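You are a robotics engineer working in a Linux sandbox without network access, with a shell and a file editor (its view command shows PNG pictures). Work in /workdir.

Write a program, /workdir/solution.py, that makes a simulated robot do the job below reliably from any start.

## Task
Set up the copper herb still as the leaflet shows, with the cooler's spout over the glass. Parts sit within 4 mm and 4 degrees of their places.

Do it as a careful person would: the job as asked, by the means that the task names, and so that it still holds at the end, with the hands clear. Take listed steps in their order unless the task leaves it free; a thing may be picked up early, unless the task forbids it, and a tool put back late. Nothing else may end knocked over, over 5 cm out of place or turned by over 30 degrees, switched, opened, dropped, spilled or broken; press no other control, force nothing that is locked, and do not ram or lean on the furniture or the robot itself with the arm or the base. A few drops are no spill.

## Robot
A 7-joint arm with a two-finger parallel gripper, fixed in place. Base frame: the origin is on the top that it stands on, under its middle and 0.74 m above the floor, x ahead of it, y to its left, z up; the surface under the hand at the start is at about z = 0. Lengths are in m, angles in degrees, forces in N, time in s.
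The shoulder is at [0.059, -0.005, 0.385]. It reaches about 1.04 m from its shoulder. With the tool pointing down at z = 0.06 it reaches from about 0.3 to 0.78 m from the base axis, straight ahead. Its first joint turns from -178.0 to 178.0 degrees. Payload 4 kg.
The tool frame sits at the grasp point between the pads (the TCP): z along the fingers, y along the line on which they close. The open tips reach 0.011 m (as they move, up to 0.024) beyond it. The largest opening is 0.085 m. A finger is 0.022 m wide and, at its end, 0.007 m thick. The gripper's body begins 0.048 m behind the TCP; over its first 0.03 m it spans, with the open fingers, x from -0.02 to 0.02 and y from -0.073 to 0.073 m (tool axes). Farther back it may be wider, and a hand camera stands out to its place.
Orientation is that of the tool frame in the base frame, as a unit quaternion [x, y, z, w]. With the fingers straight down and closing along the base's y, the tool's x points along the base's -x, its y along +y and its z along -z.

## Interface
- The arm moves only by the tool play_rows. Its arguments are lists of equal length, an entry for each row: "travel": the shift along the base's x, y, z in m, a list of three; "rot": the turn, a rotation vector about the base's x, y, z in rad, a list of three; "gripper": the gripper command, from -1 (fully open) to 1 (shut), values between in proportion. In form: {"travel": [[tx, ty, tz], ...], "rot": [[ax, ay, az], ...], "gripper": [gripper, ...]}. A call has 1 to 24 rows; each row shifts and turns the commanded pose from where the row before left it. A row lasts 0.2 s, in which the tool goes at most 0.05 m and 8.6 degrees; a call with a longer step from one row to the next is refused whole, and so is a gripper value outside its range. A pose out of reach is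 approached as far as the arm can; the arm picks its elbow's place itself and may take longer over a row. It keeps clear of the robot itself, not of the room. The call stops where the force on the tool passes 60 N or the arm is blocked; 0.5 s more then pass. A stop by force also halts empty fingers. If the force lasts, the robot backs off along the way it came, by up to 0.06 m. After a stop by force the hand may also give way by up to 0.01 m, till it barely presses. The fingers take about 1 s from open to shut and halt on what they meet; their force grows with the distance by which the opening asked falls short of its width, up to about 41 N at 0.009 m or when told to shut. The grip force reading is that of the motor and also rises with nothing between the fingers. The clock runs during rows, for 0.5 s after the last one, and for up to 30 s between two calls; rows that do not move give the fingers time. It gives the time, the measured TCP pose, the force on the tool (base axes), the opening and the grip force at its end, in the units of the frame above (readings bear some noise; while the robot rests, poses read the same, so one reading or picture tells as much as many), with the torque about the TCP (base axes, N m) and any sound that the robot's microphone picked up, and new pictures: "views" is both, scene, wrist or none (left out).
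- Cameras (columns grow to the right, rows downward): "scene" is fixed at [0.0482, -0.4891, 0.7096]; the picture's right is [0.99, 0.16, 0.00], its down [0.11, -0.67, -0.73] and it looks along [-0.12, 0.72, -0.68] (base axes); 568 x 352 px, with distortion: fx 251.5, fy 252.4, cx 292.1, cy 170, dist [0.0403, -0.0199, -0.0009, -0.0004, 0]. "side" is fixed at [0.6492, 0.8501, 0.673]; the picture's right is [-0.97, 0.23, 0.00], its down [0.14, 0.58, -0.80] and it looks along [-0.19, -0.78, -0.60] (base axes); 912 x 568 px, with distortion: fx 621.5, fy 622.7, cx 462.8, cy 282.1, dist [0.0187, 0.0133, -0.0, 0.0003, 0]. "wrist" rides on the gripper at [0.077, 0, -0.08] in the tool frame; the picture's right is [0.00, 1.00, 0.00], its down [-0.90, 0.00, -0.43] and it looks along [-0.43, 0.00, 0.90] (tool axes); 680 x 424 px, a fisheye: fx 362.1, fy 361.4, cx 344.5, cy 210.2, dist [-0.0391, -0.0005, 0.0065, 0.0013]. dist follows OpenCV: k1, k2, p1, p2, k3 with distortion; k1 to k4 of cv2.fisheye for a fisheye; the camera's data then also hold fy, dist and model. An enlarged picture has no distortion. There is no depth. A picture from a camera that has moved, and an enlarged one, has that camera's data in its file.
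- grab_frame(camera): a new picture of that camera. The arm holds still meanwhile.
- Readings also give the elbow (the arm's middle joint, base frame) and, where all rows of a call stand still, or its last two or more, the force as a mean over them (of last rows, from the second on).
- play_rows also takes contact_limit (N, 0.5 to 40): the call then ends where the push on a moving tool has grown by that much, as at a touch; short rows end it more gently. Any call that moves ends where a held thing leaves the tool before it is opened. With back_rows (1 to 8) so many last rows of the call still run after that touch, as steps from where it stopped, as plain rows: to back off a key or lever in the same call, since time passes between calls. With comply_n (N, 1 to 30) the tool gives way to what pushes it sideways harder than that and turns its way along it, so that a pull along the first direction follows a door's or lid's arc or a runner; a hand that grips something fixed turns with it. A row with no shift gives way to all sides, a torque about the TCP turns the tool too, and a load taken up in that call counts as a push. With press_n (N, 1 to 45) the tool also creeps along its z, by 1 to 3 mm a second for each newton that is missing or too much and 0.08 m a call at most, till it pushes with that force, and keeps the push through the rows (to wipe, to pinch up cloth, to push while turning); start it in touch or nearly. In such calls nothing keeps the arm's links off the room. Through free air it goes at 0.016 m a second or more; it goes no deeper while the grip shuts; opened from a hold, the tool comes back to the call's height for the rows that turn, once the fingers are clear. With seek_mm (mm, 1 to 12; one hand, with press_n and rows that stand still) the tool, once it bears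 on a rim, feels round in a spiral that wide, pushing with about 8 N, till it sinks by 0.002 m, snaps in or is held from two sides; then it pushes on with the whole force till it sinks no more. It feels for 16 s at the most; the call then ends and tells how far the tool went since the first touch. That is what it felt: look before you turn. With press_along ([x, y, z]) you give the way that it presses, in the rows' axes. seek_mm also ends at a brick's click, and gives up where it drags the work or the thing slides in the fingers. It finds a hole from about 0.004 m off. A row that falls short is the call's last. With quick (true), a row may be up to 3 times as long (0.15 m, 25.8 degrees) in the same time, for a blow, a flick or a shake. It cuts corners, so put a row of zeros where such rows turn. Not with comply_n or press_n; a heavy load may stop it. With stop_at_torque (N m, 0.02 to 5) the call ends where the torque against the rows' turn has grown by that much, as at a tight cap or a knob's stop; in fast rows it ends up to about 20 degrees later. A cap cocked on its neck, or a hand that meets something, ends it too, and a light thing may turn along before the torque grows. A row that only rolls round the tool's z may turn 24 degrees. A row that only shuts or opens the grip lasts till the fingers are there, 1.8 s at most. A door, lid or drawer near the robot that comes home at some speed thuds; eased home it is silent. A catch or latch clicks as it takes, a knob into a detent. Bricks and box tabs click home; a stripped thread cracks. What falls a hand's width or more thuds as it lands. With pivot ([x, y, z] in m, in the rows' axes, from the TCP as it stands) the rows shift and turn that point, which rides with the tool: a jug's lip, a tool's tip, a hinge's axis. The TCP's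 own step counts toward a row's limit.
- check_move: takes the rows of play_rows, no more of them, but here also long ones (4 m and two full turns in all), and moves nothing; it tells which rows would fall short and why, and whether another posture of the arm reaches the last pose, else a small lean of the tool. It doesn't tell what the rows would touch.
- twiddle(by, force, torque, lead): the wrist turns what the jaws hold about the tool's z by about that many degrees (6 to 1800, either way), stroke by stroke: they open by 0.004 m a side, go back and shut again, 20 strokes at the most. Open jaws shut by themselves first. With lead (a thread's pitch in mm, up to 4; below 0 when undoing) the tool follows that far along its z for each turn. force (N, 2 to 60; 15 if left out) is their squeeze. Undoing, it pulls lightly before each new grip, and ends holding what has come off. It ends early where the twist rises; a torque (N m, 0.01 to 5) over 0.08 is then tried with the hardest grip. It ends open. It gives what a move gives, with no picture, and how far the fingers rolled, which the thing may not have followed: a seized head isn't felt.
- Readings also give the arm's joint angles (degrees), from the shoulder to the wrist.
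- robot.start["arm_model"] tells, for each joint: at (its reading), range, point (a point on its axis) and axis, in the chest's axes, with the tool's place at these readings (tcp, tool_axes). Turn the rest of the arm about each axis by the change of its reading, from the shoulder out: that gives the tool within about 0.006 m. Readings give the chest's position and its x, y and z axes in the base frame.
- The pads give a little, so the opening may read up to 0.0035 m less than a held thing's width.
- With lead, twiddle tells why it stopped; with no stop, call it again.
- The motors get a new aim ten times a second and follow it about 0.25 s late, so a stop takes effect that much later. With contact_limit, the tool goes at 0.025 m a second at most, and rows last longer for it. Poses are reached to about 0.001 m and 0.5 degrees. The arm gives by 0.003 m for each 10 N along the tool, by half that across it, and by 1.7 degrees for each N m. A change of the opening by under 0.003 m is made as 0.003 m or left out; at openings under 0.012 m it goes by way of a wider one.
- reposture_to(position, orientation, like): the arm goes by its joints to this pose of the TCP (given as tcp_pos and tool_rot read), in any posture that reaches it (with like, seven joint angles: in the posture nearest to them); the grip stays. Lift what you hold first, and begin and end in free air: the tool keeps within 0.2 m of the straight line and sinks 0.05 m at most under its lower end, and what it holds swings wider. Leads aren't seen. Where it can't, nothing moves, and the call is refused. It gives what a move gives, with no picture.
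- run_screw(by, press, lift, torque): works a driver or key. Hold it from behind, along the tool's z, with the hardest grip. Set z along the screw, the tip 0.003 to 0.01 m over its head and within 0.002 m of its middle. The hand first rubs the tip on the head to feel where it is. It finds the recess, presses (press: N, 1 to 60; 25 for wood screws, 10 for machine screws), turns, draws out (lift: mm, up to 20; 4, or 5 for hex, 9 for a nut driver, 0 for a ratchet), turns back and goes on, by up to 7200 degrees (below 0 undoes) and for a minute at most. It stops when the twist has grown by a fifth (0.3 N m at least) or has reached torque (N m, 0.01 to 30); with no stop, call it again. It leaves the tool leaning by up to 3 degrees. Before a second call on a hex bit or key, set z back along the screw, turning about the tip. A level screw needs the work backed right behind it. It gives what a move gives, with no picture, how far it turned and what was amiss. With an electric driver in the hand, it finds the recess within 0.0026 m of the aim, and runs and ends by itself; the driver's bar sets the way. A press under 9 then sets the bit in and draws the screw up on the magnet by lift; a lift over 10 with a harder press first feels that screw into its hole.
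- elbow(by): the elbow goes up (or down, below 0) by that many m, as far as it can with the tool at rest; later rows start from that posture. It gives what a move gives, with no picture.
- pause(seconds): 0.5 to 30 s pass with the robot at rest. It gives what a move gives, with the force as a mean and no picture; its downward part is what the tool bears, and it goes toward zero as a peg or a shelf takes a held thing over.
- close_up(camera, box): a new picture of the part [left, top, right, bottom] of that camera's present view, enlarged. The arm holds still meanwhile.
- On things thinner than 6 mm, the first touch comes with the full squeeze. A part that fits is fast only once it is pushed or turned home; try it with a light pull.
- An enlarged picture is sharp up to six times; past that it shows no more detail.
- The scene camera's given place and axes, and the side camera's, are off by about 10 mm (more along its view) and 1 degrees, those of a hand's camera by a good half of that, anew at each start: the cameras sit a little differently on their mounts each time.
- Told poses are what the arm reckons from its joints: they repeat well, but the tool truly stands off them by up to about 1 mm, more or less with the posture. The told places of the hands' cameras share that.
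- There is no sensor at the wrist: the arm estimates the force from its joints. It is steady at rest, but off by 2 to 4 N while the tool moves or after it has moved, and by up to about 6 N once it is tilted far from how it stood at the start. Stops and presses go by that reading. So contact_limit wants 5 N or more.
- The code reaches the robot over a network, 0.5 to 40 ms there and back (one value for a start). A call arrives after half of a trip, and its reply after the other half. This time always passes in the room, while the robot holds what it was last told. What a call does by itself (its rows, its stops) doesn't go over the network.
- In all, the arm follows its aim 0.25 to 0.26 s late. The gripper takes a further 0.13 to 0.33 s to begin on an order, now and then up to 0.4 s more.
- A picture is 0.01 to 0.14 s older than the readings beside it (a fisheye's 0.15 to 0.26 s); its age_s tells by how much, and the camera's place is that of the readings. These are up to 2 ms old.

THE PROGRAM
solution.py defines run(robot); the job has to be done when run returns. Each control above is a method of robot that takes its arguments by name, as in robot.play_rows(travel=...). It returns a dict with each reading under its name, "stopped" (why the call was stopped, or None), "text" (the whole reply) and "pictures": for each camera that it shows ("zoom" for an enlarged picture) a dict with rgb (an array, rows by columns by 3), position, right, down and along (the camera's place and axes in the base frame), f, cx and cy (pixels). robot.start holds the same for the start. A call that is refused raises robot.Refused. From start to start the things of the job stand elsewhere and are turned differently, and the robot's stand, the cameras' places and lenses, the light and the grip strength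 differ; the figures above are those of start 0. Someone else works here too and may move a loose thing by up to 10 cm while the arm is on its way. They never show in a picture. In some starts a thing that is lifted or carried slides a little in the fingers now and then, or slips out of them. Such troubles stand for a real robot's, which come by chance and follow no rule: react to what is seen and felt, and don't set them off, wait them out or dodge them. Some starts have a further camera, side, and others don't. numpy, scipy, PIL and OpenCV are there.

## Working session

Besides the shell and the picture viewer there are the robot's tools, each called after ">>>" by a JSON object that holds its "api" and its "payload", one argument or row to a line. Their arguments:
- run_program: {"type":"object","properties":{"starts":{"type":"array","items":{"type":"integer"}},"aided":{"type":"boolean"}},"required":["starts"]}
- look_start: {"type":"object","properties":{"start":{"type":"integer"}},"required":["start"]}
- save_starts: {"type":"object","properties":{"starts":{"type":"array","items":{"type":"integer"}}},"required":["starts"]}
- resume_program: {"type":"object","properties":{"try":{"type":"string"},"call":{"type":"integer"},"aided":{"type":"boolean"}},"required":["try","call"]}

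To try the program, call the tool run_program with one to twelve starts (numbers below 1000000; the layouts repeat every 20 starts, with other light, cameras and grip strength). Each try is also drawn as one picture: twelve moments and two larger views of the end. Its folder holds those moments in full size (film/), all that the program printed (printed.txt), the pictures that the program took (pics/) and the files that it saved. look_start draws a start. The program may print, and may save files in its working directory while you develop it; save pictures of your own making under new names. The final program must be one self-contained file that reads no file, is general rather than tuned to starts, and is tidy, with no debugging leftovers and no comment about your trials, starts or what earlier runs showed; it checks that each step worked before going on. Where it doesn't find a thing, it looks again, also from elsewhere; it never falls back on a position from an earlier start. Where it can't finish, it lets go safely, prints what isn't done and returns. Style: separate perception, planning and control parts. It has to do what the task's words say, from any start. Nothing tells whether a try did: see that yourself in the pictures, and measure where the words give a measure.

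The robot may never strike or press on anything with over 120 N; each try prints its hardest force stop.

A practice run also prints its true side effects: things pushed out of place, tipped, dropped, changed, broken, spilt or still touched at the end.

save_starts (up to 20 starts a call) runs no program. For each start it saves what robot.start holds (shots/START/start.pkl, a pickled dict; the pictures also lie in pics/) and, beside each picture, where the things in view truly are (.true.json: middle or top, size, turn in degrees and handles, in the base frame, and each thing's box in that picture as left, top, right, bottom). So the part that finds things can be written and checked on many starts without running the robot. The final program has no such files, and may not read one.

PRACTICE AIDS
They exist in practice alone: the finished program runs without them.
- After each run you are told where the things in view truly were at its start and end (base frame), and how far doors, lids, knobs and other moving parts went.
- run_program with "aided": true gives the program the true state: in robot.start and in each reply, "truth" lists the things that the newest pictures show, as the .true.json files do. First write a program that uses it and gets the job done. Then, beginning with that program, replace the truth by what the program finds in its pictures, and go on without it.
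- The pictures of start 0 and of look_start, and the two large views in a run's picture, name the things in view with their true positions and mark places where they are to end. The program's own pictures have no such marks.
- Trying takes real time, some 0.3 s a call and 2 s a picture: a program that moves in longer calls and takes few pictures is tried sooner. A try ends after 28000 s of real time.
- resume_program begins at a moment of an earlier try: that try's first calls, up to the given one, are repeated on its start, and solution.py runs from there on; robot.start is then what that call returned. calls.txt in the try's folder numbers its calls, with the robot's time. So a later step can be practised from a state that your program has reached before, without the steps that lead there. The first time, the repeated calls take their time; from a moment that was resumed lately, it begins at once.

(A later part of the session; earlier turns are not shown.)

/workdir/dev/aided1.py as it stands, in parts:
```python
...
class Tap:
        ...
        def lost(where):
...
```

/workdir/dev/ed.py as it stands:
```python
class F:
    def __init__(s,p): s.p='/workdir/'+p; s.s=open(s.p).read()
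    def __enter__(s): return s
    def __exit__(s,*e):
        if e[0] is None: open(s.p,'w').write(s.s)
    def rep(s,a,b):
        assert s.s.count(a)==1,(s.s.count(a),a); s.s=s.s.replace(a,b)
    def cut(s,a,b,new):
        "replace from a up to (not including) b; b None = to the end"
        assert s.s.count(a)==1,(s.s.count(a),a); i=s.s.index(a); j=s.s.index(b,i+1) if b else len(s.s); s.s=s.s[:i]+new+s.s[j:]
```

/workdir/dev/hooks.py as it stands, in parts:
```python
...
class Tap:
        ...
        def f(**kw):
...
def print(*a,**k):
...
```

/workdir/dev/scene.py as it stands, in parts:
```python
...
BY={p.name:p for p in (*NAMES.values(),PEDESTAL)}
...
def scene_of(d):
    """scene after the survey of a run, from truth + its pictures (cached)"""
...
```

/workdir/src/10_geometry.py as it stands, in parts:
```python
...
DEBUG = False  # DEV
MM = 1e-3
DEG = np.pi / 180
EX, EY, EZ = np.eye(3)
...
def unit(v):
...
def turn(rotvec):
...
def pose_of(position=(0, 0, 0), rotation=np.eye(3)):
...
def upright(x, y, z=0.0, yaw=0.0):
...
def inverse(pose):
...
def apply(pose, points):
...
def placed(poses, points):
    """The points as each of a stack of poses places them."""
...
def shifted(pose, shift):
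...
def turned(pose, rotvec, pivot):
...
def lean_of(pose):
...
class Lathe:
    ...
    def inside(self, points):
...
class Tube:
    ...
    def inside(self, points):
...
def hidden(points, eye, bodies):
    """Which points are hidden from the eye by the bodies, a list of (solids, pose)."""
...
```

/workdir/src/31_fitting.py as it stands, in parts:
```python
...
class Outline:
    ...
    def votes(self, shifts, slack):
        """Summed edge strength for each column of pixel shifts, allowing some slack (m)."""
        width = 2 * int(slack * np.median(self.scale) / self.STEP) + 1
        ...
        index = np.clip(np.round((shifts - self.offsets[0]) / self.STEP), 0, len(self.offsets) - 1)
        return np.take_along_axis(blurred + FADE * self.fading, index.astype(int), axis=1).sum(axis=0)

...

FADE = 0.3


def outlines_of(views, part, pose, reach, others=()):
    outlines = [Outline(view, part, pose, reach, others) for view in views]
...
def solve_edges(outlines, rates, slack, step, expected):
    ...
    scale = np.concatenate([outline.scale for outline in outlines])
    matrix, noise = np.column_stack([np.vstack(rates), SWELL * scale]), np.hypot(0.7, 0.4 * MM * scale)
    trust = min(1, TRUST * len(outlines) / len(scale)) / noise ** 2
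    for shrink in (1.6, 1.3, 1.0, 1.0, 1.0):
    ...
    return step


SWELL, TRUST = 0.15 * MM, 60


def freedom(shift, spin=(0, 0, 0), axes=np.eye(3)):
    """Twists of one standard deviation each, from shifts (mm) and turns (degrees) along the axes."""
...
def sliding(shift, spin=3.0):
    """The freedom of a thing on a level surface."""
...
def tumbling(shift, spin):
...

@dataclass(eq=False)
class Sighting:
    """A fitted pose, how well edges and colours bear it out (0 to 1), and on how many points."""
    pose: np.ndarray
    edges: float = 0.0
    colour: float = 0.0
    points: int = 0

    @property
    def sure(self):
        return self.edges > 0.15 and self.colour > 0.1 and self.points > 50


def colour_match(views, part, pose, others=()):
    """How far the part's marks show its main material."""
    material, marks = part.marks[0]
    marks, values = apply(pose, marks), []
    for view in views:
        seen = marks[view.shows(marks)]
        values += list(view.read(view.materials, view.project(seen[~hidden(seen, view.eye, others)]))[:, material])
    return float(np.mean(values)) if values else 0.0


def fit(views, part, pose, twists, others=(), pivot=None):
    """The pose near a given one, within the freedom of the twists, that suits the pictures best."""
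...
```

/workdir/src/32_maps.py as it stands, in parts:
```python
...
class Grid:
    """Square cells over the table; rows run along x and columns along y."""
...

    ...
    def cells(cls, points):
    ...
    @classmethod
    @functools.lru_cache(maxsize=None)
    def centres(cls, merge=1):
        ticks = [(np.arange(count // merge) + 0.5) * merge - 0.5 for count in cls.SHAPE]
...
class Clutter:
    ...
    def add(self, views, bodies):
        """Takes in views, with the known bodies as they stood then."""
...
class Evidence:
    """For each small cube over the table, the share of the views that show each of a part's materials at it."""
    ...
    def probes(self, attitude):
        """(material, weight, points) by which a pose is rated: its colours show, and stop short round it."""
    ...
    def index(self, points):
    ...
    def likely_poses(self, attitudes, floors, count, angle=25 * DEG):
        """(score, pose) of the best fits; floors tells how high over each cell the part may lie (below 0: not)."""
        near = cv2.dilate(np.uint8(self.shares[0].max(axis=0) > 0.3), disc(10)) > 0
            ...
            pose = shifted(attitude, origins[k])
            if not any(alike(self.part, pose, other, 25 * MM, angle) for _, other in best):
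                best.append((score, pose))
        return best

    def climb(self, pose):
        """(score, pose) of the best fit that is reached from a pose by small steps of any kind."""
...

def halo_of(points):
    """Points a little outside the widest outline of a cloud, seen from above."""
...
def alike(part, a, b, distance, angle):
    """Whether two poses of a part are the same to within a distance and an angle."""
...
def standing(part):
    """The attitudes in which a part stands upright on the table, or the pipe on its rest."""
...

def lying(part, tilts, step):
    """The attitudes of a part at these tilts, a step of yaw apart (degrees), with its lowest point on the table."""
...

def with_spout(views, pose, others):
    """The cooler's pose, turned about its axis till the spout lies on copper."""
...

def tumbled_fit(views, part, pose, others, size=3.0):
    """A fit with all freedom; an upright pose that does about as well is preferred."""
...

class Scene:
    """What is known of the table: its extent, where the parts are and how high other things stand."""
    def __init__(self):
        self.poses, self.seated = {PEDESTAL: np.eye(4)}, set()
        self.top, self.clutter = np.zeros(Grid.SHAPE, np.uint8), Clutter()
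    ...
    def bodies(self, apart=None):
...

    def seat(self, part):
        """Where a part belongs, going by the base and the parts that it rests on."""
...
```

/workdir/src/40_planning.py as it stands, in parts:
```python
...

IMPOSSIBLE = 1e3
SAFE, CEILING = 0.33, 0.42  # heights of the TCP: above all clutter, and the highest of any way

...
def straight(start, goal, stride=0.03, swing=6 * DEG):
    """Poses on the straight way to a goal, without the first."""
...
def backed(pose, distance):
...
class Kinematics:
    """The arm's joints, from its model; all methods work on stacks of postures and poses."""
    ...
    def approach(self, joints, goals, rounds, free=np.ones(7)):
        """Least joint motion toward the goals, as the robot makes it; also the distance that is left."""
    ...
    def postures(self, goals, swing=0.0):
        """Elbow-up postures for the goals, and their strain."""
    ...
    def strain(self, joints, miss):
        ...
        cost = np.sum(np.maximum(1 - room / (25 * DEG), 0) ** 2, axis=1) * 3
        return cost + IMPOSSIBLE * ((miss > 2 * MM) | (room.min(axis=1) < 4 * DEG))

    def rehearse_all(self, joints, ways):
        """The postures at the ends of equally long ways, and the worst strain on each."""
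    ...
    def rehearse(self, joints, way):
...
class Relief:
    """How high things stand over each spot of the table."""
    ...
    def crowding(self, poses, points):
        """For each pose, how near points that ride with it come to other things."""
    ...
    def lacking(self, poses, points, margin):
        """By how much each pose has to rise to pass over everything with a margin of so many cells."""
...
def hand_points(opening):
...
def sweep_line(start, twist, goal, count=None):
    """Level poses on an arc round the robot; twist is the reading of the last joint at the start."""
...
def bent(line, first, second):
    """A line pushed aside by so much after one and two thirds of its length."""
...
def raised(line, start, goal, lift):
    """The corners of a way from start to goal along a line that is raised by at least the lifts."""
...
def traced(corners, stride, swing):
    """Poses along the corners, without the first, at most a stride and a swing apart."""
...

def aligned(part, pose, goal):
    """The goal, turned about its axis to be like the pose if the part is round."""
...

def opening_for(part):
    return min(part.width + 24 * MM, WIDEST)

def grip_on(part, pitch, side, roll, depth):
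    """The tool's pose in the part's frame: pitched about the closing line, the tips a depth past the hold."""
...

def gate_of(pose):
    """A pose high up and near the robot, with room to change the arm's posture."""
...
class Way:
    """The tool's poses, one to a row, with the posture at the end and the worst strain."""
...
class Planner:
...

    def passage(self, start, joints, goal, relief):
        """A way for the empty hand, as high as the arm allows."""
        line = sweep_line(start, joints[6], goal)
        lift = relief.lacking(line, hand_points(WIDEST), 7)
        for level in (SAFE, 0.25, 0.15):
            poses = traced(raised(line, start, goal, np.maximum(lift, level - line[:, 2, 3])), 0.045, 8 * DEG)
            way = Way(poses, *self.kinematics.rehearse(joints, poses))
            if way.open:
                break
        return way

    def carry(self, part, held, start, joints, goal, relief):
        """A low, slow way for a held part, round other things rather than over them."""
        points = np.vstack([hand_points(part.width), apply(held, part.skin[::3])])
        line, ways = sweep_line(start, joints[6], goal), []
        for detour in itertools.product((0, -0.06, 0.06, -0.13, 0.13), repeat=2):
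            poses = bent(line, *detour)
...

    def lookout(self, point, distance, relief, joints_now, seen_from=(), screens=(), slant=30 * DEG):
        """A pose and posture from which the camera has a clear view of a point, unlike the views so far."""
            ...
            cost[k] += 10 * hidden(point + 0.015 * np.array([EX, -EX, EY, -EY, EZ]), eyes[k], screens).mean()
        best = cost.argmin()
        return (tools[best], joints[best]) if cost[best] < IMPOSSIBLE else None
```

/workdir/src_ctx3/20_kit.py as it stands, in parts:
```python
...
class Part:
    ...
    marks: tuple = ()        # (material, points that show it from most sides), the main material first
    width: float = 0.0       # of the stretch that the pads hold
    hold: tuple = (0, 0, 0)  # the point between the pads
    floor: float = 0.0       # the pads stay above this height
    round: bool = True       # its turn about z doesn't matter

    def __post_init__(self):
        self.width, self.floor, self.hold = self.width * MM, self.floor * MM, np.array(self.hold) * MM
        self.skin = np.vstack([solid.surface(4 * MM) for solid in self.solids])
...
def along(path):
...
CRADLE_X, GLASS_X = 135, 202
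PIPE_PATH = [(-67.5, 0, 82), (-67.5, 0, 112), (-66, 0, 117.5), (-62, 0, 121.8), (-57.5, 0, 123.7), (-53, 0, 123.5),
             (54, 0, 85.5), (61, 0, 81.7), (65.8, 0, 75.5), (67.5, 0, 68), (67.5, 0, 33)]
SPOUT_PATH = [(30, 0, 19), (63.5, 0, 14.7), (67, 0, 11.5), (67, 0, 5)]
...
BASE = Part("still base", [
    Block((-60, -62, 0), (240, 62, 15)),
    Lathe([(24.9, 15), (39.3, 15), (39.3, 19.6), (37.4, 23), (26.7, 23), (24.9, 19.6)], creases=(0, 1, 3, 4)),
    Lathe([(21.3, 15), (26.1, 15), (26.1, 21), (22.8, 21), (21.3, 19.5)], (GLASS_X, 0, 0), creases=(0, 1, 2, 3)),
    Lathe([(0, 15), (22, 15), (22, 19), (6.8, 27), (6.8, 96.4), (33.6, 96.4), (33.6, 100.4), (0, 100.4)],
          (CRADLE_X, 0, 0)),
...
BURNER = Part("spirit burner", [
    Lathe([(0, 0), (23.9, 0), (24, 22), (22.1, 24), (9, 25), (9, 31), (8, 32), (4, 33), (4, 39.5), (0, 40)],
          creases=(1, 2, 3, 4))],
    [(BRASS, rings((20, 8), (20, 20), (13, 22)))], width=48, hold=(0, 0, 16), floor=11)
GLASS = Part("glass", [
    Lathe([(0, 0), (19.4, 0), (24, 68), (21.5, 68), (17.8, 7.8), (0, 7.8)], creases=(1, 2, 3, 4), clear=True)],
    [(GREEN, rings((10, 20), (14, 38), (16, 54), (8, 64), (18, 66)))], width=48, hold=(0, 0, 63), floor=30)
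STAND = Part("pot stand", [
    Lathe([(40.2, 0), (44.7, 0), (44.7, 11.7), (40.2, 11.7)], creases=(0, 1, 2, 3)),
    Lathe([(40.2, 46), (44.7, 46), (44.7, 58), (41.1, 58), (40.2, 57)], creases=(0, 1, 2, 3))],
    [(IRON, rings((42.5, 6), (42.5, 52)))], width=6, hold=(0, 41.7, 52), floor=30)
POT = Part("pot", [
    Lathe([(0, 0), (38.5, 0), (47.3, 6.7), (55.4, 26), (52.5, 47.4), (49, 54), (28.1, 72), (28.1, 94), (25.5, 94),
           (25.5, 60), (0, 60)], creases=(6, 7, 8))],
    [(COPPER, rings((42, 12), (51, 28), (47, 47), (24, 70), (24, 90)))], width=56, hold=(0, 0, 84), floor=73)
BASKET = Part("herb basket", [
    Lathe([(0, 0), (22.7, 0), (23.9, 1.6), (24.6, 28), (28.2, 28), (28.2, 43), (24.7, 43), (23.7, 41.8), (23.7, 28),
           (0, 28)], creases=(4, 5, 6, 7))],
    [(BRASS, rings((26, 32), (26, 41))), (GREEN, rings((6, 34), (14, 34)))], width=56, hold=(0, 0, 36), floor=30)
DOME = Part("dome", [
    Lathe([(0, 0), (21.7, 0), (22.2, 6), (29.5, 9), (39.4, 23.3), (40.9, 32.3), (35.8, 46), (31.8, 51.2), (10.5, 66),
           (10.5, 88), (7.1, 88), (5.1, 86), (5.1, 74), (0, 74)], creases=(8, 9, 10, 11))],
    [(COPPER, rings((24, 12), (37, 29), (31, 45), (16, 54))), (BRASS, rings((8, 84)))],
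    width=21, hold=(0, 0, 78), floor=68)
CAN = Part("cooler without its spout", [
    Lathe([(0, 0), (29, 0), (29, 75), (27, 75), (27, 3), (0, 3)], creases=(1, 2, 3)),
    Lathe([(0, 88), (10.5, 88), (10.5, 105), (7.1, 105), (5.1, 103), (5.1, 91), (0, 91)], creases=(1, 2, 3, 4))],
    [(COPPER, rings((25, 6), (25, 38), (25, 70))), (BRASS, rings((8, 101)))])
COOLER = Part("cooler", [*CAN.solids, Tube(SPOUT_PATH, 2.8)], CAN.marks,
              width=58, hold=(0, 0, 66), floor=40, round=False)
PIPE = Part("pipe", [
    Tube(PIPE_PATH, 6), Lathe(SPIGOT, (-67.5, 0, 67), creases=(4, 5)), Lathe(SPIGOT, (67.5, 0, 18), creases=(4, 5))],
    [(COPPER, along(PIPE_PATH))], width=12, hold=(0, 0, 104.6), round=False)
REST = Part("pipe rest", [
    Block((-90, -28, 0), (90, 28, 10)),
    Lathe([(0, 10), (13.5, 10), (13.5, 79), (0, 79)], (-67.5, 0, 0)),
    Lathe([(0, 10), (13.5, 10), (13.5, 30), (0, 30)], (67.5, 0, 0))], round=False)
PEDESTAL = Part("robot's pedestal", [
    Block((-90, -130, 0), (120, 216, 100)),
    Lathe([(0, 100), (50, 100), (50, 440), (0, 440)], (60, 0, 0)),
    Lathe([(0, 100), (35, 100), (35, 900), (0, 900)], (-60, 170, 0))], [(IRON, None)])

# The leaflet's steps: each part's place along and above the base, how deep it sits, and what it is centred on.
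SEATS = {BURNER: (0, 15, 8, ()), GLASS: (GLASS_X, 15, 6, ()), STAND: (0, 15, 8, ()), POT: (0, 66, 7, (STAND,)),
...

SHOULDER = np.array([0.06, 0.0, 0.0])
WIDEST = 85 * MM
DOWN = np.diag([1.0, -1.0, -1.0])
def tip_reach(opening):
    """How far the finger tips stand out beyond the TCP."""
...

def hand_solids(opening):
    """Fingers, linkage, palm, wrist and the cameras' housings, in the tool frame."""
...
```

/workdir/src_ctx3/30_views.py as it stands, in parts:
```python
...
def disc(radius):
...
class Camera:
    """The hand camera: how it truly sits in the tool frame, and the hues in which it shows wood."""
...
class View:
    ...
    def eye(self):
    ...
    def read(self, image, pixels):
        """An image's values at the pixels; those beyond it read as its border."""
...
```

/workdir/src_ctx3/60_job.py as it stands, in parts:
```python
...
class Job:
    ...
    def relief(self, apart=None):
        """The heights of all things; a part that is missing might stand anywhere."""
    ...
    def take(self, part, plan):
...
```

```bash
cd /workdir && PYTHONPATH=dev python - <<'EOF'
from ed import F
with F('src/31_fitting.py') as f:
    f.rep('''SWELL, TRUST = 0.15 * MM, 60


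''','')
    f.rep("SWELL * scale]","0.2 * MM * scale]")
    f.rep("min(1, TRUST * len(outlines) / len(scale))","min(1, 60 * len(outlines) / len(scale))")
    f.rep('''FADE = 0.3


''','')
    f.rep("FADE * self.fading","0.3 * self.fading")
with F('src/20_kit.py') as f:
    f.cut("    width: float = 0.0","    round: bool",'''    width: float = 0.0       # of the stretches that the pads hold
    holds: tuple = ()        # points between the pads; the first is the usual one
    floor: float = 0.0       # in the usual grips the pads stay above this height
''')
    f.rep("self.width, self.floor, self.hold = self.width * MM, self.floor * MM, np.array(self.hold) * MM","self.width, self.floor, self.holds = self.width * MM, self.floor * MM, np.array(self.holds) * MM")
    f.rep("hold=(0, 0, 16)","holds=[(0, 0, 16), (0, 0, 11)]")
    f.rep("hold=(0, 0, 63)","holds=[(0, 0, 63), (0, 0, 45)]")
    f.rep("hold=(0, 41.7, 52)","holds=[(0, 41.7, 52)]")
    f.rep("hold=(0, 0, 84)","holds=[(0, 0, 84), (0, 0, 89)]")
    f.rep("hold=(0, 0, 36)","holds=[(0, 0, 36)]")
    f.rep("hold=(0, 0, 78)","holds=[(0, 0, 78), (0, 0, 82)]")
    f.rep("hold=(0, 0, 66)","holds=[(0, 0, 66), (0, 0, 42)]")
    f.rep("width=12, hold=(0, 0, 104.6), round=False, tilts=(-94, 94))","width=12, round=False, tilts=(-94, 94),\n    holds=[(0, 0, 104.2), (-28, 0, 114.5), (28, 0, 94), (-67.5, 0, 99), (67.5, 0, 52)])")
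    f.cut("# The leaflet's steps","SHOULDER =",'''
@dataclass
class Seat:
    """A part's place along and above the base, and how deep it sits (mm)."""
    x: float
    z: float
    depth: float
    bearers: tuple = ()  # the parts that it rests on
    covers: tuple = ()   # other parts that can't be put in or taken out under it


# In the order of the leaflet's steps.
SEATS = {BURNER: Seat(0, 15, 8), GLASS: Seat(GLASS_X, 15, 6), STAND: Seat(0, 15, 8, covers=(BURNER,)),
         POT: Seat(0, 66, 7, (STAND,)), BASKET: Seat(0, 132, 28, (POT,)), DOME: Seat(0, 166, 9, (BASKET,)),
         COOLER: Seat(CRADLE_X, 100.4, 16, covers=(GLASS,)), PIPE: Seat(CRADLE_X / 2, 175, 12, (DOME, COOLER))}

''')
with F('src/32_maps.py') as f:
    f.cut("    def climb(self","def halo_of",'''    def rate(self, poses):
        """The scores of a stack of poses of about one attitude."""
        return sum(weight * self.shares[k].take(self.index(placed(poses, points) - Grid.centres()[0, 0]), mode="clip")
                   .mean(axis=1) for k, weight, points in self.probes(poses[0]))

    def climb(self, pose):
        """The best pose that is reached from a given one by small steps of any kind."""
        random, poses, pivot = np.random.default_rng(0), pose[None], self.part.centre
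        for size in np.linspace(1, 0.2, 12):
            steps = np.tile(np.eye(4), (300, 1, 1))
            steps[1:, :3, :3] = Rotation.from_rotvec(random.normal(0, size * 8 * DEG, (299, 3))).as_matrix()
            steps[1:, :3, 3] = random.normal(0, size * 4 * MM, (299, 3)) + pivot - steps[1:, :3, :3] @ pivot
            poses = np.resize(poses, steps.shape) @ steps
            poses = poses[np.argsort(-self.rate(poses))[:10]]
        return poses[0]


''')
    f.rep('"""(score, pose) of the best fits; floors','"""The best poses; floors')
    f.rep('''25 * MM, angle) for _, other in best):
                best.append((score, pose))''','''25 * MM, angle) for other in best):
                best.append(pose)''')
    f.cut("def lying(part","def with_spout",'''def laid(part, tilt, yaw):
    """A part's attitude at a tilt, with its middle over the origin and its lowest point on the table."""
    rotation = turn(yaw * EZ) @ turn(tilt * (EY if part.round else EX))
    return pose_of(-(rotation @ part.centre) * (1, 1, 0) - (part.skin @ rotation[2]).min() * EZ, rotation)


def lying(part, tilts, step):
    """The attitudes of a part at these tilts, about a step apart (degrees)."""
    return [laid(part, tilt, yaw) for tilt in np.radians(tilts)
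            for yaw in np.arange(0, 360, step / max(abs(np.sin(tilt)), 1e-3) if part.round else step) * DEG]


''')
    f.cut("def tumbled_fit(","class Scene:",'''def tumbled_fit(views, part, pose, others, size):
    """A fit with all freedom, of about a size (mm); a pose that is all but upright is made so."""
    for share in (size, 0.4 * size):
        seen = fit(views, part, pose, tumbling(share, 2 * share), others)
        pose = seen.pose
    if apply(pose, part.skin)[:, 2].min() < -5 * MM or part is STAND and lean_of(pose) > 135 * DEG:
        return Sighting(pose)
    if lean_of(pose) < 2 * DEG:
        centre = apply(pose, part.centre)
        seen.pose = turned(pose, np.cross(pose[:3, 2], EZ), centre)
    return seen


def candidates(part, views, floors, bodies, hints=None):
    """Sightings of a part apart from the known bodies, the likeliest first.

    The part stands on the table, unless there are hints: poses from which it may have fallen.
    """
    shape = CAN if part is COOLER else part
    others = [(other.solids, pose) for other, pose in bodies]
    evidence, table = Evidence(shape, views, bodies, 34 if hints else 14), np.minimum(floors, 0)

    def merit(seen):
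        upright_bonus = 1.1 if lean_of(seen.pose) < 2 * DEG else 1
        return upright_bonus * seen.edges * np.sqrt(max(evidence.rate(seen.pose[None])[0], 0.01))

    poses = evidence.likely_poses(standing(shape), table, 4)
    if hints:
        poses += hints + evidence.likely_poses(lying(shape, shape.tilts, 12 if shape.round else 6), table, 60, 10 * DEG)
    found = sorted((fit(views, shape, pose, sliding(5, 4), others) for pose in poses), key=merit, reverse=True)
    if hints and found[0].edges < 0.27:
        attitudes = lying(shape, np.arange(0, 181, 30), 30) if shape.round else lying(shape, range(-150, 151, 30), 10)
        poses = hints + [seen.pose for seen in found[:3]] + evidence.likely_poses(attitudes, floors, 30)
        found += [tumbled_fit(views, shape, pose if shape.round else evidence.climb(pose), others, 3) for pose in poses]
        found.sort(key=merit, reverse=True)
    DEBUG and print('     ', part.name, len(found), [(round(float(merit(seen)), 2), round(float(seen.edges), 2), round(seen.colour, 2), round(lean_of(seen.pose) / DEG)) for seen in found[:5]])  # DEV
    for k, seen in enumerate(found):
        repeated = any(alike(shape, seen.pose, other.pose, 6 * MM, 12 * DEG) for other in found[:k])
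        if seen.edges > 0.08 and seen.colour > 0.25 and not repeated:
            if part is COOLER:
                pose = with_spout(views, seen.pose, others)
                seen = fit(views, part, pose, freedom((0.5, 0.5, 0), (0, 0, 2), pose[:3, :3]), others, pose[:3, 3])
            yield seen


''')
    f.rep("self.poses, self.seated = {PEDESTAL: np.eye(4)}, set()","self.poses, self.lost = {PEDESTAL: np.eye(4)}, {}")
    f.cut("    def seat(self, part):",None,'''    def lose(self, part):
        if part in self.poses:
            self.lost[part] = self.poses.pop(part)

    def drawn_seat(self, part):
        """Where a part belongs, going by the base alone."""
        return self.poses[BASE] @ upright(SEATS[part].x * MM, 0, SEATS[part].z * MM)

    def seat(self, part):
        """Where a part belongs, going by the parts that it rests on."""
        if not SEATS[part].bearers:
            return self.drawn_seat(part)
        centres = np.array([self.poses[bearer][:2, 3] for bearer in SEATS[part].bearers])
        return upright(*centres.mean(axis=0), SEATS[part].z * MM, np.arctan2(*(centres[-1] - centres[0])[::-1]))

    def in_place(self, part):
        return (part in self.poses and all(map(self.in_place, SEATS[part].bearers))
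                and alike(part, self.poses[part], self.seat(part), 3 * MM, 3 * DEG))

    def on_top_of(self, part):
        """The parts that sit on or over a part's seat, the uppermost first."""
        under = {part}
        for other, seat in SEATS.items():
            if under & {*seat.bearers, *seat.covers}:
                under.add(other)
        return [other for other in reversed(SEATS) if other in under - {part} and other in self.poses
                and alike(other, self.poses[other], self.drawn_seat(other), 25 * MM, 45 * DEG)]
''')
with F('src/40_planning.py') as f:
    f.rep("return cost + IMPOSSIBLE * ((miss > 2 * MM) | (room.min(axis=1) < 4 * DEG))","return cost + RISKY * (room.min(axis=1) < 5 * DEG) + IMPOSSIBLE * ((miss > 2 * MM) | (room.min(axis=1) < 1.5 * DEG))")
    f.rep("IMPOSSIBLE = 1e3\n","RISKY, IMPOSSIBLE = 30.0, 1e3\n")
    f.cut("def aligned(","def opening_for","")
    f.cut("def grip_on(","def gate_of",'''def spun(pose):
    """A pose at all turns about its z axis."""
    return np.array([pose @ upright(0, 0, 0, yaw) for yaw in np.arange(0, 360, 15) * DEG])


def grip_at(part, hold, pitch, side, roll, depth):
    """The tool's pose in the part's frame: pitched about the closing line, the tips a depth past the hold."""
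    on_leg = abs(hold[0]) > 0.06
    rotation = turn((on_leg + 1 - side) * np.pi / 2 * EZ) @ DOWN @ turn(pitch * EY)
    rotation = turn(roll * unit(np.subtract(PIPE_PATH[6], PIPE_PATH[5]))) @ rotation
    return pose_of(hold - (tip_reach(part.width) - depth) * rotation[:, 2], rotation)


def usual_grips(part):
    """Yields (tool pose, cost) of deep grips from above."""
    sides, tip = (1, -1) if part in (STAND, PIPE) else (1,), tip_reach(part.width)
    for pitch, side in itertools.product(np.radians([0, -12, 12, -24, 24, -34, 34, -44, 44, -54, 54, 64]), sides):
        for roll, slope in ((-25, 19.5), (25, 19.5)) if part is PIPE else ((0, 0),):
            tool = grip_at(part, part.holds[0], pitch - side * slope * DEG, side, roll * DEG, 14 * MM)
            lowest = apply(tool, [(-11 * MM, 0, tip), (11 * MM, 0, tip)])[:, 2].min()
            yield shifted(tool, max(part.floor - lowest, 0) * EZ), (pitch / 0.5) ** 2


def other_grips(part):
    """Yields (tool pose, cost) of grips from all sides, shallow ones too, for a part that lies awkwardly."""
    sides = (1, -1) if part in (STAND, PIPE) else (1,)
    for hold, side, (depth, cost) in itertools.product(part.holds, sides, ((14, 0), (9, 1), (4.5, 3))):
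        if part is PIPE and abs(hold[0]) < 0.06:
            angles = [(pitch - side * 19.5, roll, abs(pitch) / 15) for pitch in range(-40, 41, 20)
                      for roll in (-105, -94, -80, -60, -40, 0, 40, 60, 80, 94, 105)]
        else:
            angles = [(pitch, 0, 4 * (part is PIPE)) for pitch in range(-165, 166, 15)]
        for pitch, roll, extra in angles:
            yield grip_at(part, hold, pitch * DEG, side, roll * DEG, depth * MM), cost + extra


def hand_fits(part, tool):
    """Whether the hand can get to a grip, shut and open again with only its pads touching the part."""
    points = apply(inverse(tool), part.skin)
    stages = [(0, part.width + 3 * MM)] + [(back, part.width + 16 * MM) for back in (0, 0.012, 0.03)]
    return not any(solid.inside(points + back * EZ).any() for back, opening in stages for solid in hand_solids(opening))


def spout_hidden(tool):
    """The share of the cooler's spout that the camera can't see in a grip."""
    points, camera = along(SPOUT_PATH), tool @ Camera.NOMINAL
    _, down, ahead = apply(inverse(camera), points).T
    screens = [(CAN.solids, np.eye(4)), (hand_solids(COOLER.width)[:-4], tool)]
    return np.mean(hidden(points, camera[:3, 3], screens) | (np.abs(down) > 0.6 * ahead))


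@functools.lru_cache(maxsize=None)
def grips_on(part, usual):
    """The tool's poses in the part's frame, and their costs."""
    grips = list(usual_grips(part) if usual else other_grips(part))
    if part is COOLER:
        grips = [(spin @ tool, cost + 8 * spout_hidden(spin @ tool)) for tool, cost in grips for spin in spun(np.eye(4))]
    tools, costs = zip(*(grip for grip in grips if usual or hand_fits(part, grip[0])))
    return np.array(tools), np.array(costs, float)


@dataclass
class Goals:
    """Poses in which a part may be set down, their costs, and how deep it sits there."""
    poses: np.ndarray
    costs: np.ndarray
    depth: float

    def hovering(self, pose):
        return shifted(pose, (self.depth + 15 * MM) * EZ)


def seat_goals(part, seat):
    poses = spun(seat) if part.round else seat[None]
    return Goals(poses, np.zeros(len(poses)), SEATS[part].depth * MM)


def table_goals(part, tilts, near, scene, relief):
    """Poses at these tilts on roomy spots of the table, in easy reach and near a point."""
    room = ndimage.distance_transform_edt((relief.layers[0] < 5 * MM) & (cv2.erode(scene.top, disc(10)) > 0)) * Grid.CELL
    reach, far = (np.linalg.norm((Grid.centres() - point)[..., :2], axis=2) for point in (SHOULDER, near))
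    cost = 6 * far + 40 * np.maximum(0.12 - room, 0) + 15 * np.maximum(np.abs(reach - 0.47) - 0.06, 0)
    cost += IMPOSSIBLE * (room < part.radius + 10 * MM)
    attitudes = [laid(part, tilt, yaw) for tilt in np.radians(tilts) for yaw in np.arange(0, 360, 20) * DEG]
    poses, costs = [], []
    for _ in range(4):
        spot = Grid.centres().reshape(-1, 3)[cost.argmin()]
        poses += [shifted(attitude, spot) for attitude in attitudes]
        costs += [cost.min()] * len(attitudes)
        cost += IMPOSSIBLE * (np.linalg.norm(Grid.centres() - spot, axis=2) < 0.12)
    return Goals(np.array(poses), np.array(costs), 0.0)


''')
    f.rep('''    @property
    def open(self):
        return self.strain < IMPOSSIBLE
''','''    @property
    def open(self):
        return self.strain < IMPOSSIBLE

    @property
    def easy(self):
        return self.strain < RISKY
''')
    f.cut("@dataclass\nclass Plan:","    def passage",'''@dataclass
class Plan:
    """How a part is moved: its pose as it is gripped, the grip, the posture over it, and its goal."""
    here: np.ndarray
    grip: np.ndarray
    posture: np.ndarray
    goals: Goals
    goal: np.ndarray
    cost: float


class Planner:
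    HOVER, LIFT = 0.09, 0.025

    def __init__(self, start):
        self.kinematics = Kinematics(start)
        self.random, self.unrest = np.random.default_rng(0), 0.0

    def shuffle(self, cost):
        """Costs with a chance part that grows with each setback, so that a failure isn't repeated."""
        return cost + self.random.uniform(0, self.unrest, cost.shape)

''')
    f.rep('''            way = Way(poses, *self.kinematics.rehearse(joints, poses))
            if way.open:
                break
        return way
''','''            ways.append(Way(poses, *self.kinematics.rehearse(joints, poses)))
            if ways[-1].easy:
                break
        return min(ways, key=lambda way: way.strain)
''')
    f.rep('''        line = sweep_line(start, joints[6], goal)
        lift = relief.lacking(line, hand_points(WIDEST), 7)''','''        line, ways = sweep_line(start, joints[6], goal), []
        lift = relief.lacking(line, hand_points(WIDEST), 7)''')
    f.cut("    def carry(self","    def lookout",'''    def carry(self, part, held, start, joints, goals, goal, relief):
        """A low, slow way for a held part to over its goal, round other things rather than over them."""
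        points = np.vstack([hand_points(part.width), apply(held, part.skin[::3])])
        above, place = goals.hovering(goal) @ inverse(held), goal @ inverse(held)
        line, routes, ways = sweep_line(start, joints[6], above), [], []
        for detour in itertools.product((0, -0.06, 0.06, -0.13, 0.13), repeat=2):
            poses = bent(line, *detour)
            lift = relief.lacking(poses, points, 4)
            corners = np.array(raised(poses, start, above, lift))
            steps = np.linalg.norm(np.diff(corners[:, :3, 3], axis=0), axis=1)
            if np.max(lift + line[:, 2, 3]) < CEILING + 0.01:
                routes.append((steps @ (0.04 + corners[1:, 2, 3] - line[0, 2, 3]), corners))
        for _, corners in sorted(routes, key=lambda entry: entry[0])[:5]:
            whole = traced(corners, 0.045, 8 * DEG) + straight(above, place) + straight(place, backed(place, 0.08))
            ways.append(Way(traced(corners, 0.018, 6 * DEG), *self.kinematics.rehearse(joints, whole)))
            if ways[-1].easy:
                break
        return min(ways, key=lambda way: way.strain, default=Way([], joints, IMPOSSIBLE))

    @staticmethod
    def room_for(part, tools, relief):
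        """The cost of what stands near the hand as it comes to each tool pose, grips and leaves."""
        stages = [(0, part.width)] + [(back, opening_for(part)) for back in (0, 0.03, 0.06)]
        return np.max([relief.crowding(tools @ pose_of(-back * EZ), hand_points(opening))
                       for back, opening in stages], axis=0)

    def rate(self, part, tools, relief, swing):
        """Cost and posture of reaching each tool pose from where it hovers."""
        cost, joints = np.full(tools.shape[:-2], IMPOSSIBLE), np.zeros((*tools.shape[:-2], 7))
        able = tools[..., 2, 2] < 0.3
        if able.any():
            joints[able], cost[able] = self.kinematics.postures(tools[able] @ pose_of(-self.HOVER * EZ), swing)
            cost[able] += self.kinematics.strain(*self.kinematics.approach(joints[able], tools[able], 6))
        able = cost < IMPOSSIBLE
        if able.any():
            cost[able] += self.room_for(part, tools[able], relief)
        return cost, joints

    def trial(self, part, plan, posture, relief):
        """The worst strain of carrying out a plan from a posture over the part."""
        pick = plan.here @ plan.grip
        lifted = shifted(pick, self.LIFT * EZ)
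        joints, strain = self.kinematics.rehearse(posture, traced([backed(pick, self.HOVER), pick, lifted], 0.03, 1))
        return max(strain, self.carry(part, inverse(plan.grip), lifted, joints, plan.goals, plan.goal, relief).strain)

    def pairings(self, part, here, goals, usual, relief, joints_now, swing):
        """Yields likely plans with the elbow swung out by an angle, the best first."""
        grips, grip_cost = grips_on(part, usual)
        heres = spun(here) if part.round else here[None]
        pick_cost, joints = self.rate(part, heres @ grips[:, None], relief, swing)
        pick_cost = self.shuffle(pick_cost + grip_cost[:, None] + 0.05 * np.abs(joints[..., 6] - joints_now[6]))
        likely = np.argsort(pick_cost.min(axis=1))[:4000 // len(goals.poses)]
        likely = likely[pick_cost[likely].min(axis=1) < IMPOSSIBLE]
        grips, pick_cost, joints = grips[likely], pick_cost[likely], joints[likely]
        place_cost, ends = self.rate(part, goals.poses @ grips[:, None], relief, swing)
        total = pick_cost[:, :, None] + self.shuffle(place_cost + goals.costs)[:, None]
        total += 0.2 * np.abs(joints[:, :, None, 6] - ends[:, None, :, 6])
        order = np.argsort(total, axis=None)[:np.sum(total < IMPOSSIBLE)]
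        if not len(order):
            return
        grip, first, last = np.unravel_index(np.r_[order[:150], order[150::len(order) // 150 + 1]], total.shape)
        lines = [sweep_line(shifted(heres[i] @ grips[k], self.LIFT * EZ), joints[k, i, 6],
                            goals.hovering(goals.poses[j]) @ grips[k], 20) for k, i, j in zip(grip, first, last)]
        cost = total[grip, first, last] + self.kinematics.rehearse_all(joints[grip, first], lines)[1]
        tried = np.zeros(len(cost))
        while (cost + tried).min() < IMPOSSIBLE:
            n = (cost + tried).argmin()
            yield Plan(heres[first[n]], grips[grip[n]], joints[grip[n], first[n]], goals, goals.poses[last[n]], cost[n])
            tried += (grip == grip[n]) * (1.0 * (first == first[n]) + 1.0 * (last == last[n]))
            tried[n] = IMPOSSIBLE

    def transfer(self, part, here, goals, usual, relief, joints_now):
        """The best plan to move a part from here to one of the goals, or None."""
        plans = []
        for swing in (0.0, -0.6, 0.6, -1.2, 1.2):
            for plan in itertools.islice(self.pairings(part, here, goals, usual, relief, joints_now, swing), 8):
                strain = self.trial(part, plan, plan.posture, relief)
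                plan.cost += strain
                plans.append(plan)
                if strain < RISKY:
                    break
            if any(plan.cost < (15 if usual else 20) for plan in plans):
                break
        return min((plan for plan in plans if plan.cost < IMPOSSIBLE), key=lambda plan: plan.cost, default=None)

    def delivery(self, part, held, start, joints, goals, relief, planned=None):
        """(goal, way) for a part as it lies in the hand now, or None; the planned goal is tried first."""
        places = goals.poses @ inverse(held)
        lines = [sweep_line(start, joints[6], goals.hovering(place), 20) for place in places]
        ends, cost = self.kinematics.rehearse_all(np.tile(joints, (len(lines), 1)), lines)
        room = self.room_for(part, places, relief)
        cost = np.minimum(cost, 2 * RISKY) + room + goals.costs + 0.3 * np.abs(ends - joints).sum(axis=1)
        if planned is not None:
            cost -= 5 * np.isclose(goals.poses, planned).all(axis=(1, 2))
        options = []
        for k in [k for k in np.argsort(cost) if cost[k] < IMPOSSIBLE / 2][:10]:
            options.append((goals.poses[k], self.carry(part, held, start, joints, goals, goals.poses[k], relief)))
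            if options[-1][1].easy:
                break
        return min((option for option in options if option[1].open), key=lambda option: option[1].strain, default=None)

''')
    f.rep("        best = cost.argmin()\n        return (tools[best]","        best = self.shuffle(cost).argmin()\n        return (tools[best]")
with F('src/20_kit.py') as f:
    f.rep("def hand_solids(opening):","@functools.lru_cache(maxsize=None)\ndef hand_solids(opening):")
EOF
cat > dev/t_p1.py <<'EOF'
exec(open('/workdir/dev/scene.py').read())
for d in sys.argv[1:]:
    sc,P=scene_of('runs/'+d); q=P.kinematics.home; s=d
    for part in SEATS:
        rel=Relief(sc.bodies(part),sc.clutter_heights); t=time.time(); p=P.transfer(part,sc.poses[part],seat_goals(part,sc.seat(part)),True,rel,q)
        s+=' | %s %s %.1fs'%(part.name[-5:],'%.1f'%p.cost if p else 'NONE',time.time()-t)
        if p and part is COOLER: s+=' hid %.1f'%spout_hidden(p.grip)
        sc.poses[part]=sc.seat(part)
    print(s)
for part in SEATS:
    t=time.time(); g=grips_on(part,True)[0]; print(part.name,len(g),'fit',sum(hand_fits(part,x) for x in g),'other',len(grips_on(part,False)[0]),'%.1fs'%(time.time()-t))
EOF
python dev/t_p1.py 013_start0 013_start7 013_start12 013_start13 014_start2 014_start3 014_start4 014_start5 014_start6 014_start19
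```

```text
013_start0 | urner 0.3 0.6s | glass 3.9 0.6s | stand 0.9 0.9s | pot 0.2 0.9s | asket 5.8 0.6s | dome 2.3 0.6s | ooler 1.6 0.7s hid 0.0 | pipe 1.8 0.1s
013_start7 | urner 57.0 5.5s | glass 2.0 0.6s | stand 2.2 0.9s | pot 1.2 0.7s | asket 4.4 0.7s | dome 0.3 0.6s | ooler 0.6 0.4s hid 0.0 | pipe 0.4 0.1s
013_start12 | urner 0.2 0.7s | glass 1.1 0.6s | stand 0.7 1.0s | pot 0.0 0.6s | asket 0.7 0.5s | dome 1.6 0.5s | ooler 9.1 0.2s hid 0.9 | pipe 9.5 0.2s
013_start13 | urner 2.5 0.4s | glass 1.0 0.7s | stand 2.5 0.9s | pot 2.0 0.6s | asket 12.1 0.7s | dome 0.3 0.6s | ooler 0.6 0.5s hid 0.0 | pipe 2.2 0.1s
014_start2 | urner 2.4 0.5s | glass 1.0 0.6s | stand 1.2 0.9s | pot 0.3 0.7s | asket 8.1 0.7s | dome 0.2 0.7s | ooler 0.8 0.4s hid 0.0 | pipe 7.1 0.1s
014_start3 | urner 2.0 0.6s | glass 0.8 0.5s | stand 1.3 0.8s | pot 1.3 0.8s | asket 5.5 0.7s | dome 1.0 0.6s | ooler 0.6 0.3s hid 0.0 | pipe 2.5 0.1s
014_start4 | urner 1.0 0.6s | glass 1.2 0.6s | stand 2.3 0.8s | pot 0.4 0.7s | asket 0.5 0.7s | dome 1.0 0.7s | ooler 1.5 0.6s hid 0.0 | pipe 1.4 0.1s
014_start5 | urner 0.4 0.6s | glass 1.2 0.5s | stand 1.3 1.0s | pot 0.0 0.8s | asket 2.4 0.7s | dome 3.3 0.5s | ooler 1.0 0.2s hid 0.0 | pipe 1.4 0.1s
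014_start6 | urner 1.8 0.6s | glass 3.0 0.7s | stand 1.1 1.0s | pot 0.4 0.7s | asket 0.6 0.7s | dome 2.5 0.5s | ooler 0.9 0.4s hid 0.0 | pipe 1.3 0.2s
014_start19 | urner 3.2 0.3s | glass 2.8 0.6s | stand 0.6 0.9s | pot 0.3 0.5s | asket 0.4 0.5s | dome 0.6 0.6s | ooler 2.2 0.3s hid 0.0 | pipe 1.6 0.1s
spirit burner 12 fit 12 other 138 0.4s
glass 12 fit 12 other 122 0.5s
pot stand 24 fit 10 other 18 0.2s
pot 12 fit 12 other 78 0.8s
herb basket 12 fit 12 other 69 0.3s
dome 12 fit 12 other 75 0.5s
cooler 288 fit 288 other 2346 19.2s
pipe 48 fit 46 other 1126 3.1s
```

```bash
cd /workdir && PYTHONPATH=dev python - <<'EOF'
from ed import F
with F('src/40_planning.py') as f:
    f.rep("stages = [(0, part.width + 3 * MM)]","stages = [(0, part.width + 5 * MM)]")
    f.rep('''    def delivery(self''','''    def next_move(self, part, scene, relief, joints_now, to_seat):
        """A plan that takes a part to its seat if it can, or else to where it is easier to take; or None."""
        here, best = scene.poses[part], None
        for handicap, goals in choices(part, scene, relief, to_seat):
            for usual, extra in ((True, 0), (False, 6)):
                if best and best.cost < handicap + extra + 10:
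                    return best
                plan = self.transfer(part, here, goals, usual, relief, joints_now)
                if plan:
                    plan.cost += handicap + extra
                    best = best if best and best.cost < plan.cost else plan
        return best

    def delivery(self''')
    f.rep('''def gate_of(pose):''','''def choices(part, scene, relief, to_seat):
    """Yields (handicap, goals) for a part: its seat, then places where it stands, then places where it lies."""
    here = scene.poses[part]
    if to_seat and (part is PIPE or lean_of(here) < 40 * DEG):
        yield 0, seat_goals(part, scene.seat(part))
    if part is not PIPE:
        yield 30 * (lean_of(here) < 40 * DEG), table_goals(part, [0], here[:3, 3], scene, relief)
    elif not alike(PIPE, here, scene.poses[REST], 10 * MM, 10 * DEG):
        yield 30, seat_goals(PIPE, scene.poses[REST])
    if part is PIPE or lean_of(here) > 40 * DEG:
        yield 60, table_goals(part, part.tilts[:1 if part.round else 2], here[:3, 3], scene, relief)


def gate_of(pose):''')
with F('src/20_kit.py') as f:
    f.rep("floor=40, round=False)","floor=40, round=False, tilts=(90,))")
EOF
cat > dev/t_rescue.py <<'EOF'
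exec(open('/workdir/dev/scene.py').read())
rng=np.random.default_rng(int(sys.argv[1])); RUNS='013_start0 013_start7 013_start12 013_start13 014_start2 014_start3 014_start4 014_start5 014_start6 014_start19'.split()
for name in sys.argv[3:]:
  part=BY[name.split(':')[0]]; tilt=float(name.split(':')[1]); out=[]; t0=time.time()
  for n in range(int(sys.argv[2])):
    sc,P=scene_of('runs/'+RUNS[n%10]); q=P.kinematics.home; src=sc.poses[part][:3,3]
    for p in SEATS:
        if p is part: break
        sc.poses[p]=sc.seat(p)
    rel=Relief(sc.bodies(part),sc.clutter_heights)
    while True:
        u=rng.uniform(); spot=(u*src+(1-u)*sc.seat(part)[:3,3]+rng.normal(0,.06,3))*(1,1,0)
        pose=shifted(laid(part,tilt*DEG*(rng.choice([-1,1]) if part is PIPE else 1),rng.uniform(0,6.28)),spot)
        if part is COOLER:
            pose=pose@upright(0,0,0,rng.choice([-20,200])*DEG); pose=shifted(pose,(.029-pose[2,3])*EZ)
        if (rel.layers[0][Grid.cells(apply(pose,part.skin))]<.003).all() and sc.top[Grid.cells(spot)]: break
    sc.poses[part]=pose; s='r%.2f:'%np.linalg.norm(spot-SHOULDER)
    for k in range(4):
        p=P.next_move(part,sc,rel,q,True)
        if not p: s+='NONE'; break
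        sc.poses[part]=p.goal; done=sc.in_place(part)
        s+='%s%.0f(%.0f>%.0f)'%('S' if done else 'R' if p.goals.depth else 'U' if lean_of(p.goal)<.1 else 'L',p.cost,180-lean_of(p.here@p.grip)/DEG,180-lean_of(p.goal@p.grip)/DEG)
        if done: break
        P.unrest+=1
    out.append(s)
  print(name,'%.0fs'%(time.time()-t0),' '.join(out),flush=True)
EOF
(python dev/t_rescue.py 1 20 pipe:94 > v/r1.txt 2>&1 &) ; python dev/t_rescue.py 1 8 dome:120 'herb basket:81' cooler:90 pot:118 'spirit burner:90' glass:86 'pot stand:90' 'herb basket:180' 'spirit burner:140' glass:180; cat v/r1.txt
```

```text
dome:120 62s r0.27:NONE r0.63:U22(60>60)S1(12>12) r0.69:L71(15>15)U23(45>75)S1(12>12) r0.67:L72(15>15)L68(15>15)L69(15>15)L71(15>15) r0.73:L72(15>15)L70(15>15)L73(15>15)L72(15>15) r0.62:L74(20>15)L70(15>15)L69(15>15)L70(15>15) r0.29:L70(30>30)U55(45>75)S1(12>12) r0.77:NONE
herb basket:81 47s r0.48:U9(30>54)S1(12>12) r0.23:U16(30>75)S2(24>24) r0.33:U3(48>34)S1(12>12) r0.36:L76(38>24)U8(48>34)S1(12>12) r0.23:U7(39>44)S1(12>12) r0.19:U49(30>75)S1(24>24) r0.70:U34(16>75)S1(12>12) r0.29:U73(16>75)S0(12>12)
cooler:90 57s r0.14:U21(31>60)S1(12>12) r0.52:U15(28>64)S2(12>12) r0.74:U14(31>60)S1(12>12) r0.69:U119(10>90)S2(0>0) r0.63:U7(46>44)S1(0>0) r0.33:U22(31>60)S1(12>12) r0.48:L73(10>30)U16(41>60)S2(24>24) r0.75:U16(37>54)S1(12>12)
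pot:118 99s r0.60:U14(52>75)S1(12>12) r0.41:U13(45>75)S1(12>12) r0.42:U11(43>75)S0(0>0) r0.34:L76(31>13)L70(13>13)U70(43>75)S2(24>24) r0.38:L130(31>13)L68(31>28)U13(66>54)S1(12>12) r0.49:U21(43>75)S3(0>0) r0.62:L69(19>13)L67(13>13)L67(31>28)U24(43>75) r0.58:L265(31>13)L67(13>13)L68(31>28)U11(43>75)
spirit burner:90 52s r0.50:U7(36>54)S0(12>12) r0.16:L76(33>30)U14(36>54)S1(12>12) r0.44:U13(36>54)S1(12>12) r0.30:L75(21>15)U11(36>54)S2(24>24) r0.32:L70(21>15)U24(45>45)S1(12>12) r0.30:U25(33>60)S2(24>24) r0.60:U26(30>60)S1(12>12) r0.48:NONE
glass:86 24s r0.26:L71(51>49)U4(42>44)S3(24>24) r0.66:U5(52>34)S3(24>24) r0.82:U19(30>60)S2(12>12) r0.53:U15(42>44)S1(12>12) r0.78:U8(52>34)S2(12>12) r0.62:U7(32>54)S1(0>0) r0.22:U13(32>75)S2(12>12) r0.56:U4(52>34)S1(0>0)
pot stand:90 29s r0.69:U6(39>54)S1(12>12) r0.12:NONE r0.38:U202(39>54)S1(12>12) r0.15:U8(53>44)S1(12>12) r0.28:U5(53>44)S1(12>12) r0.22:U4(61>34)S1(12>12) r0.84:NONE r0.28:U27(36>54)S1(12>12)
herb basket:180 25s r0.66:NONE r0.29:NONE r0.43:NONE r0.26:NONE r0.36:NONE r0.35:NONE r0.75:NONE r0.31:NONE
spirit burner:140 169s r0.56:L68(11>45)U4(46>44)S1(12>12) r0.22:L81(23>30)U29(45>45)S2(12>12) r0.42:L70(35>15)U37(36>54)S2(0>0) r0.29:L71(11>45)U14(46>44)S1(12>12) r0.18:L73(30>30)U24(45>45)S1(12>12) r0.29:L71(43>15)U14(36>54)S2(24>24) r0.58:L70(13>60)L67(15>15)L67(15>15)L67(30>30) r0.36:L70(30>30)L67(30>30)L67(30>30)L69(15>15)
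Still running in the background as job /tmp/bash_jobs.1000/9eed8238f588 (pid 5087).
```

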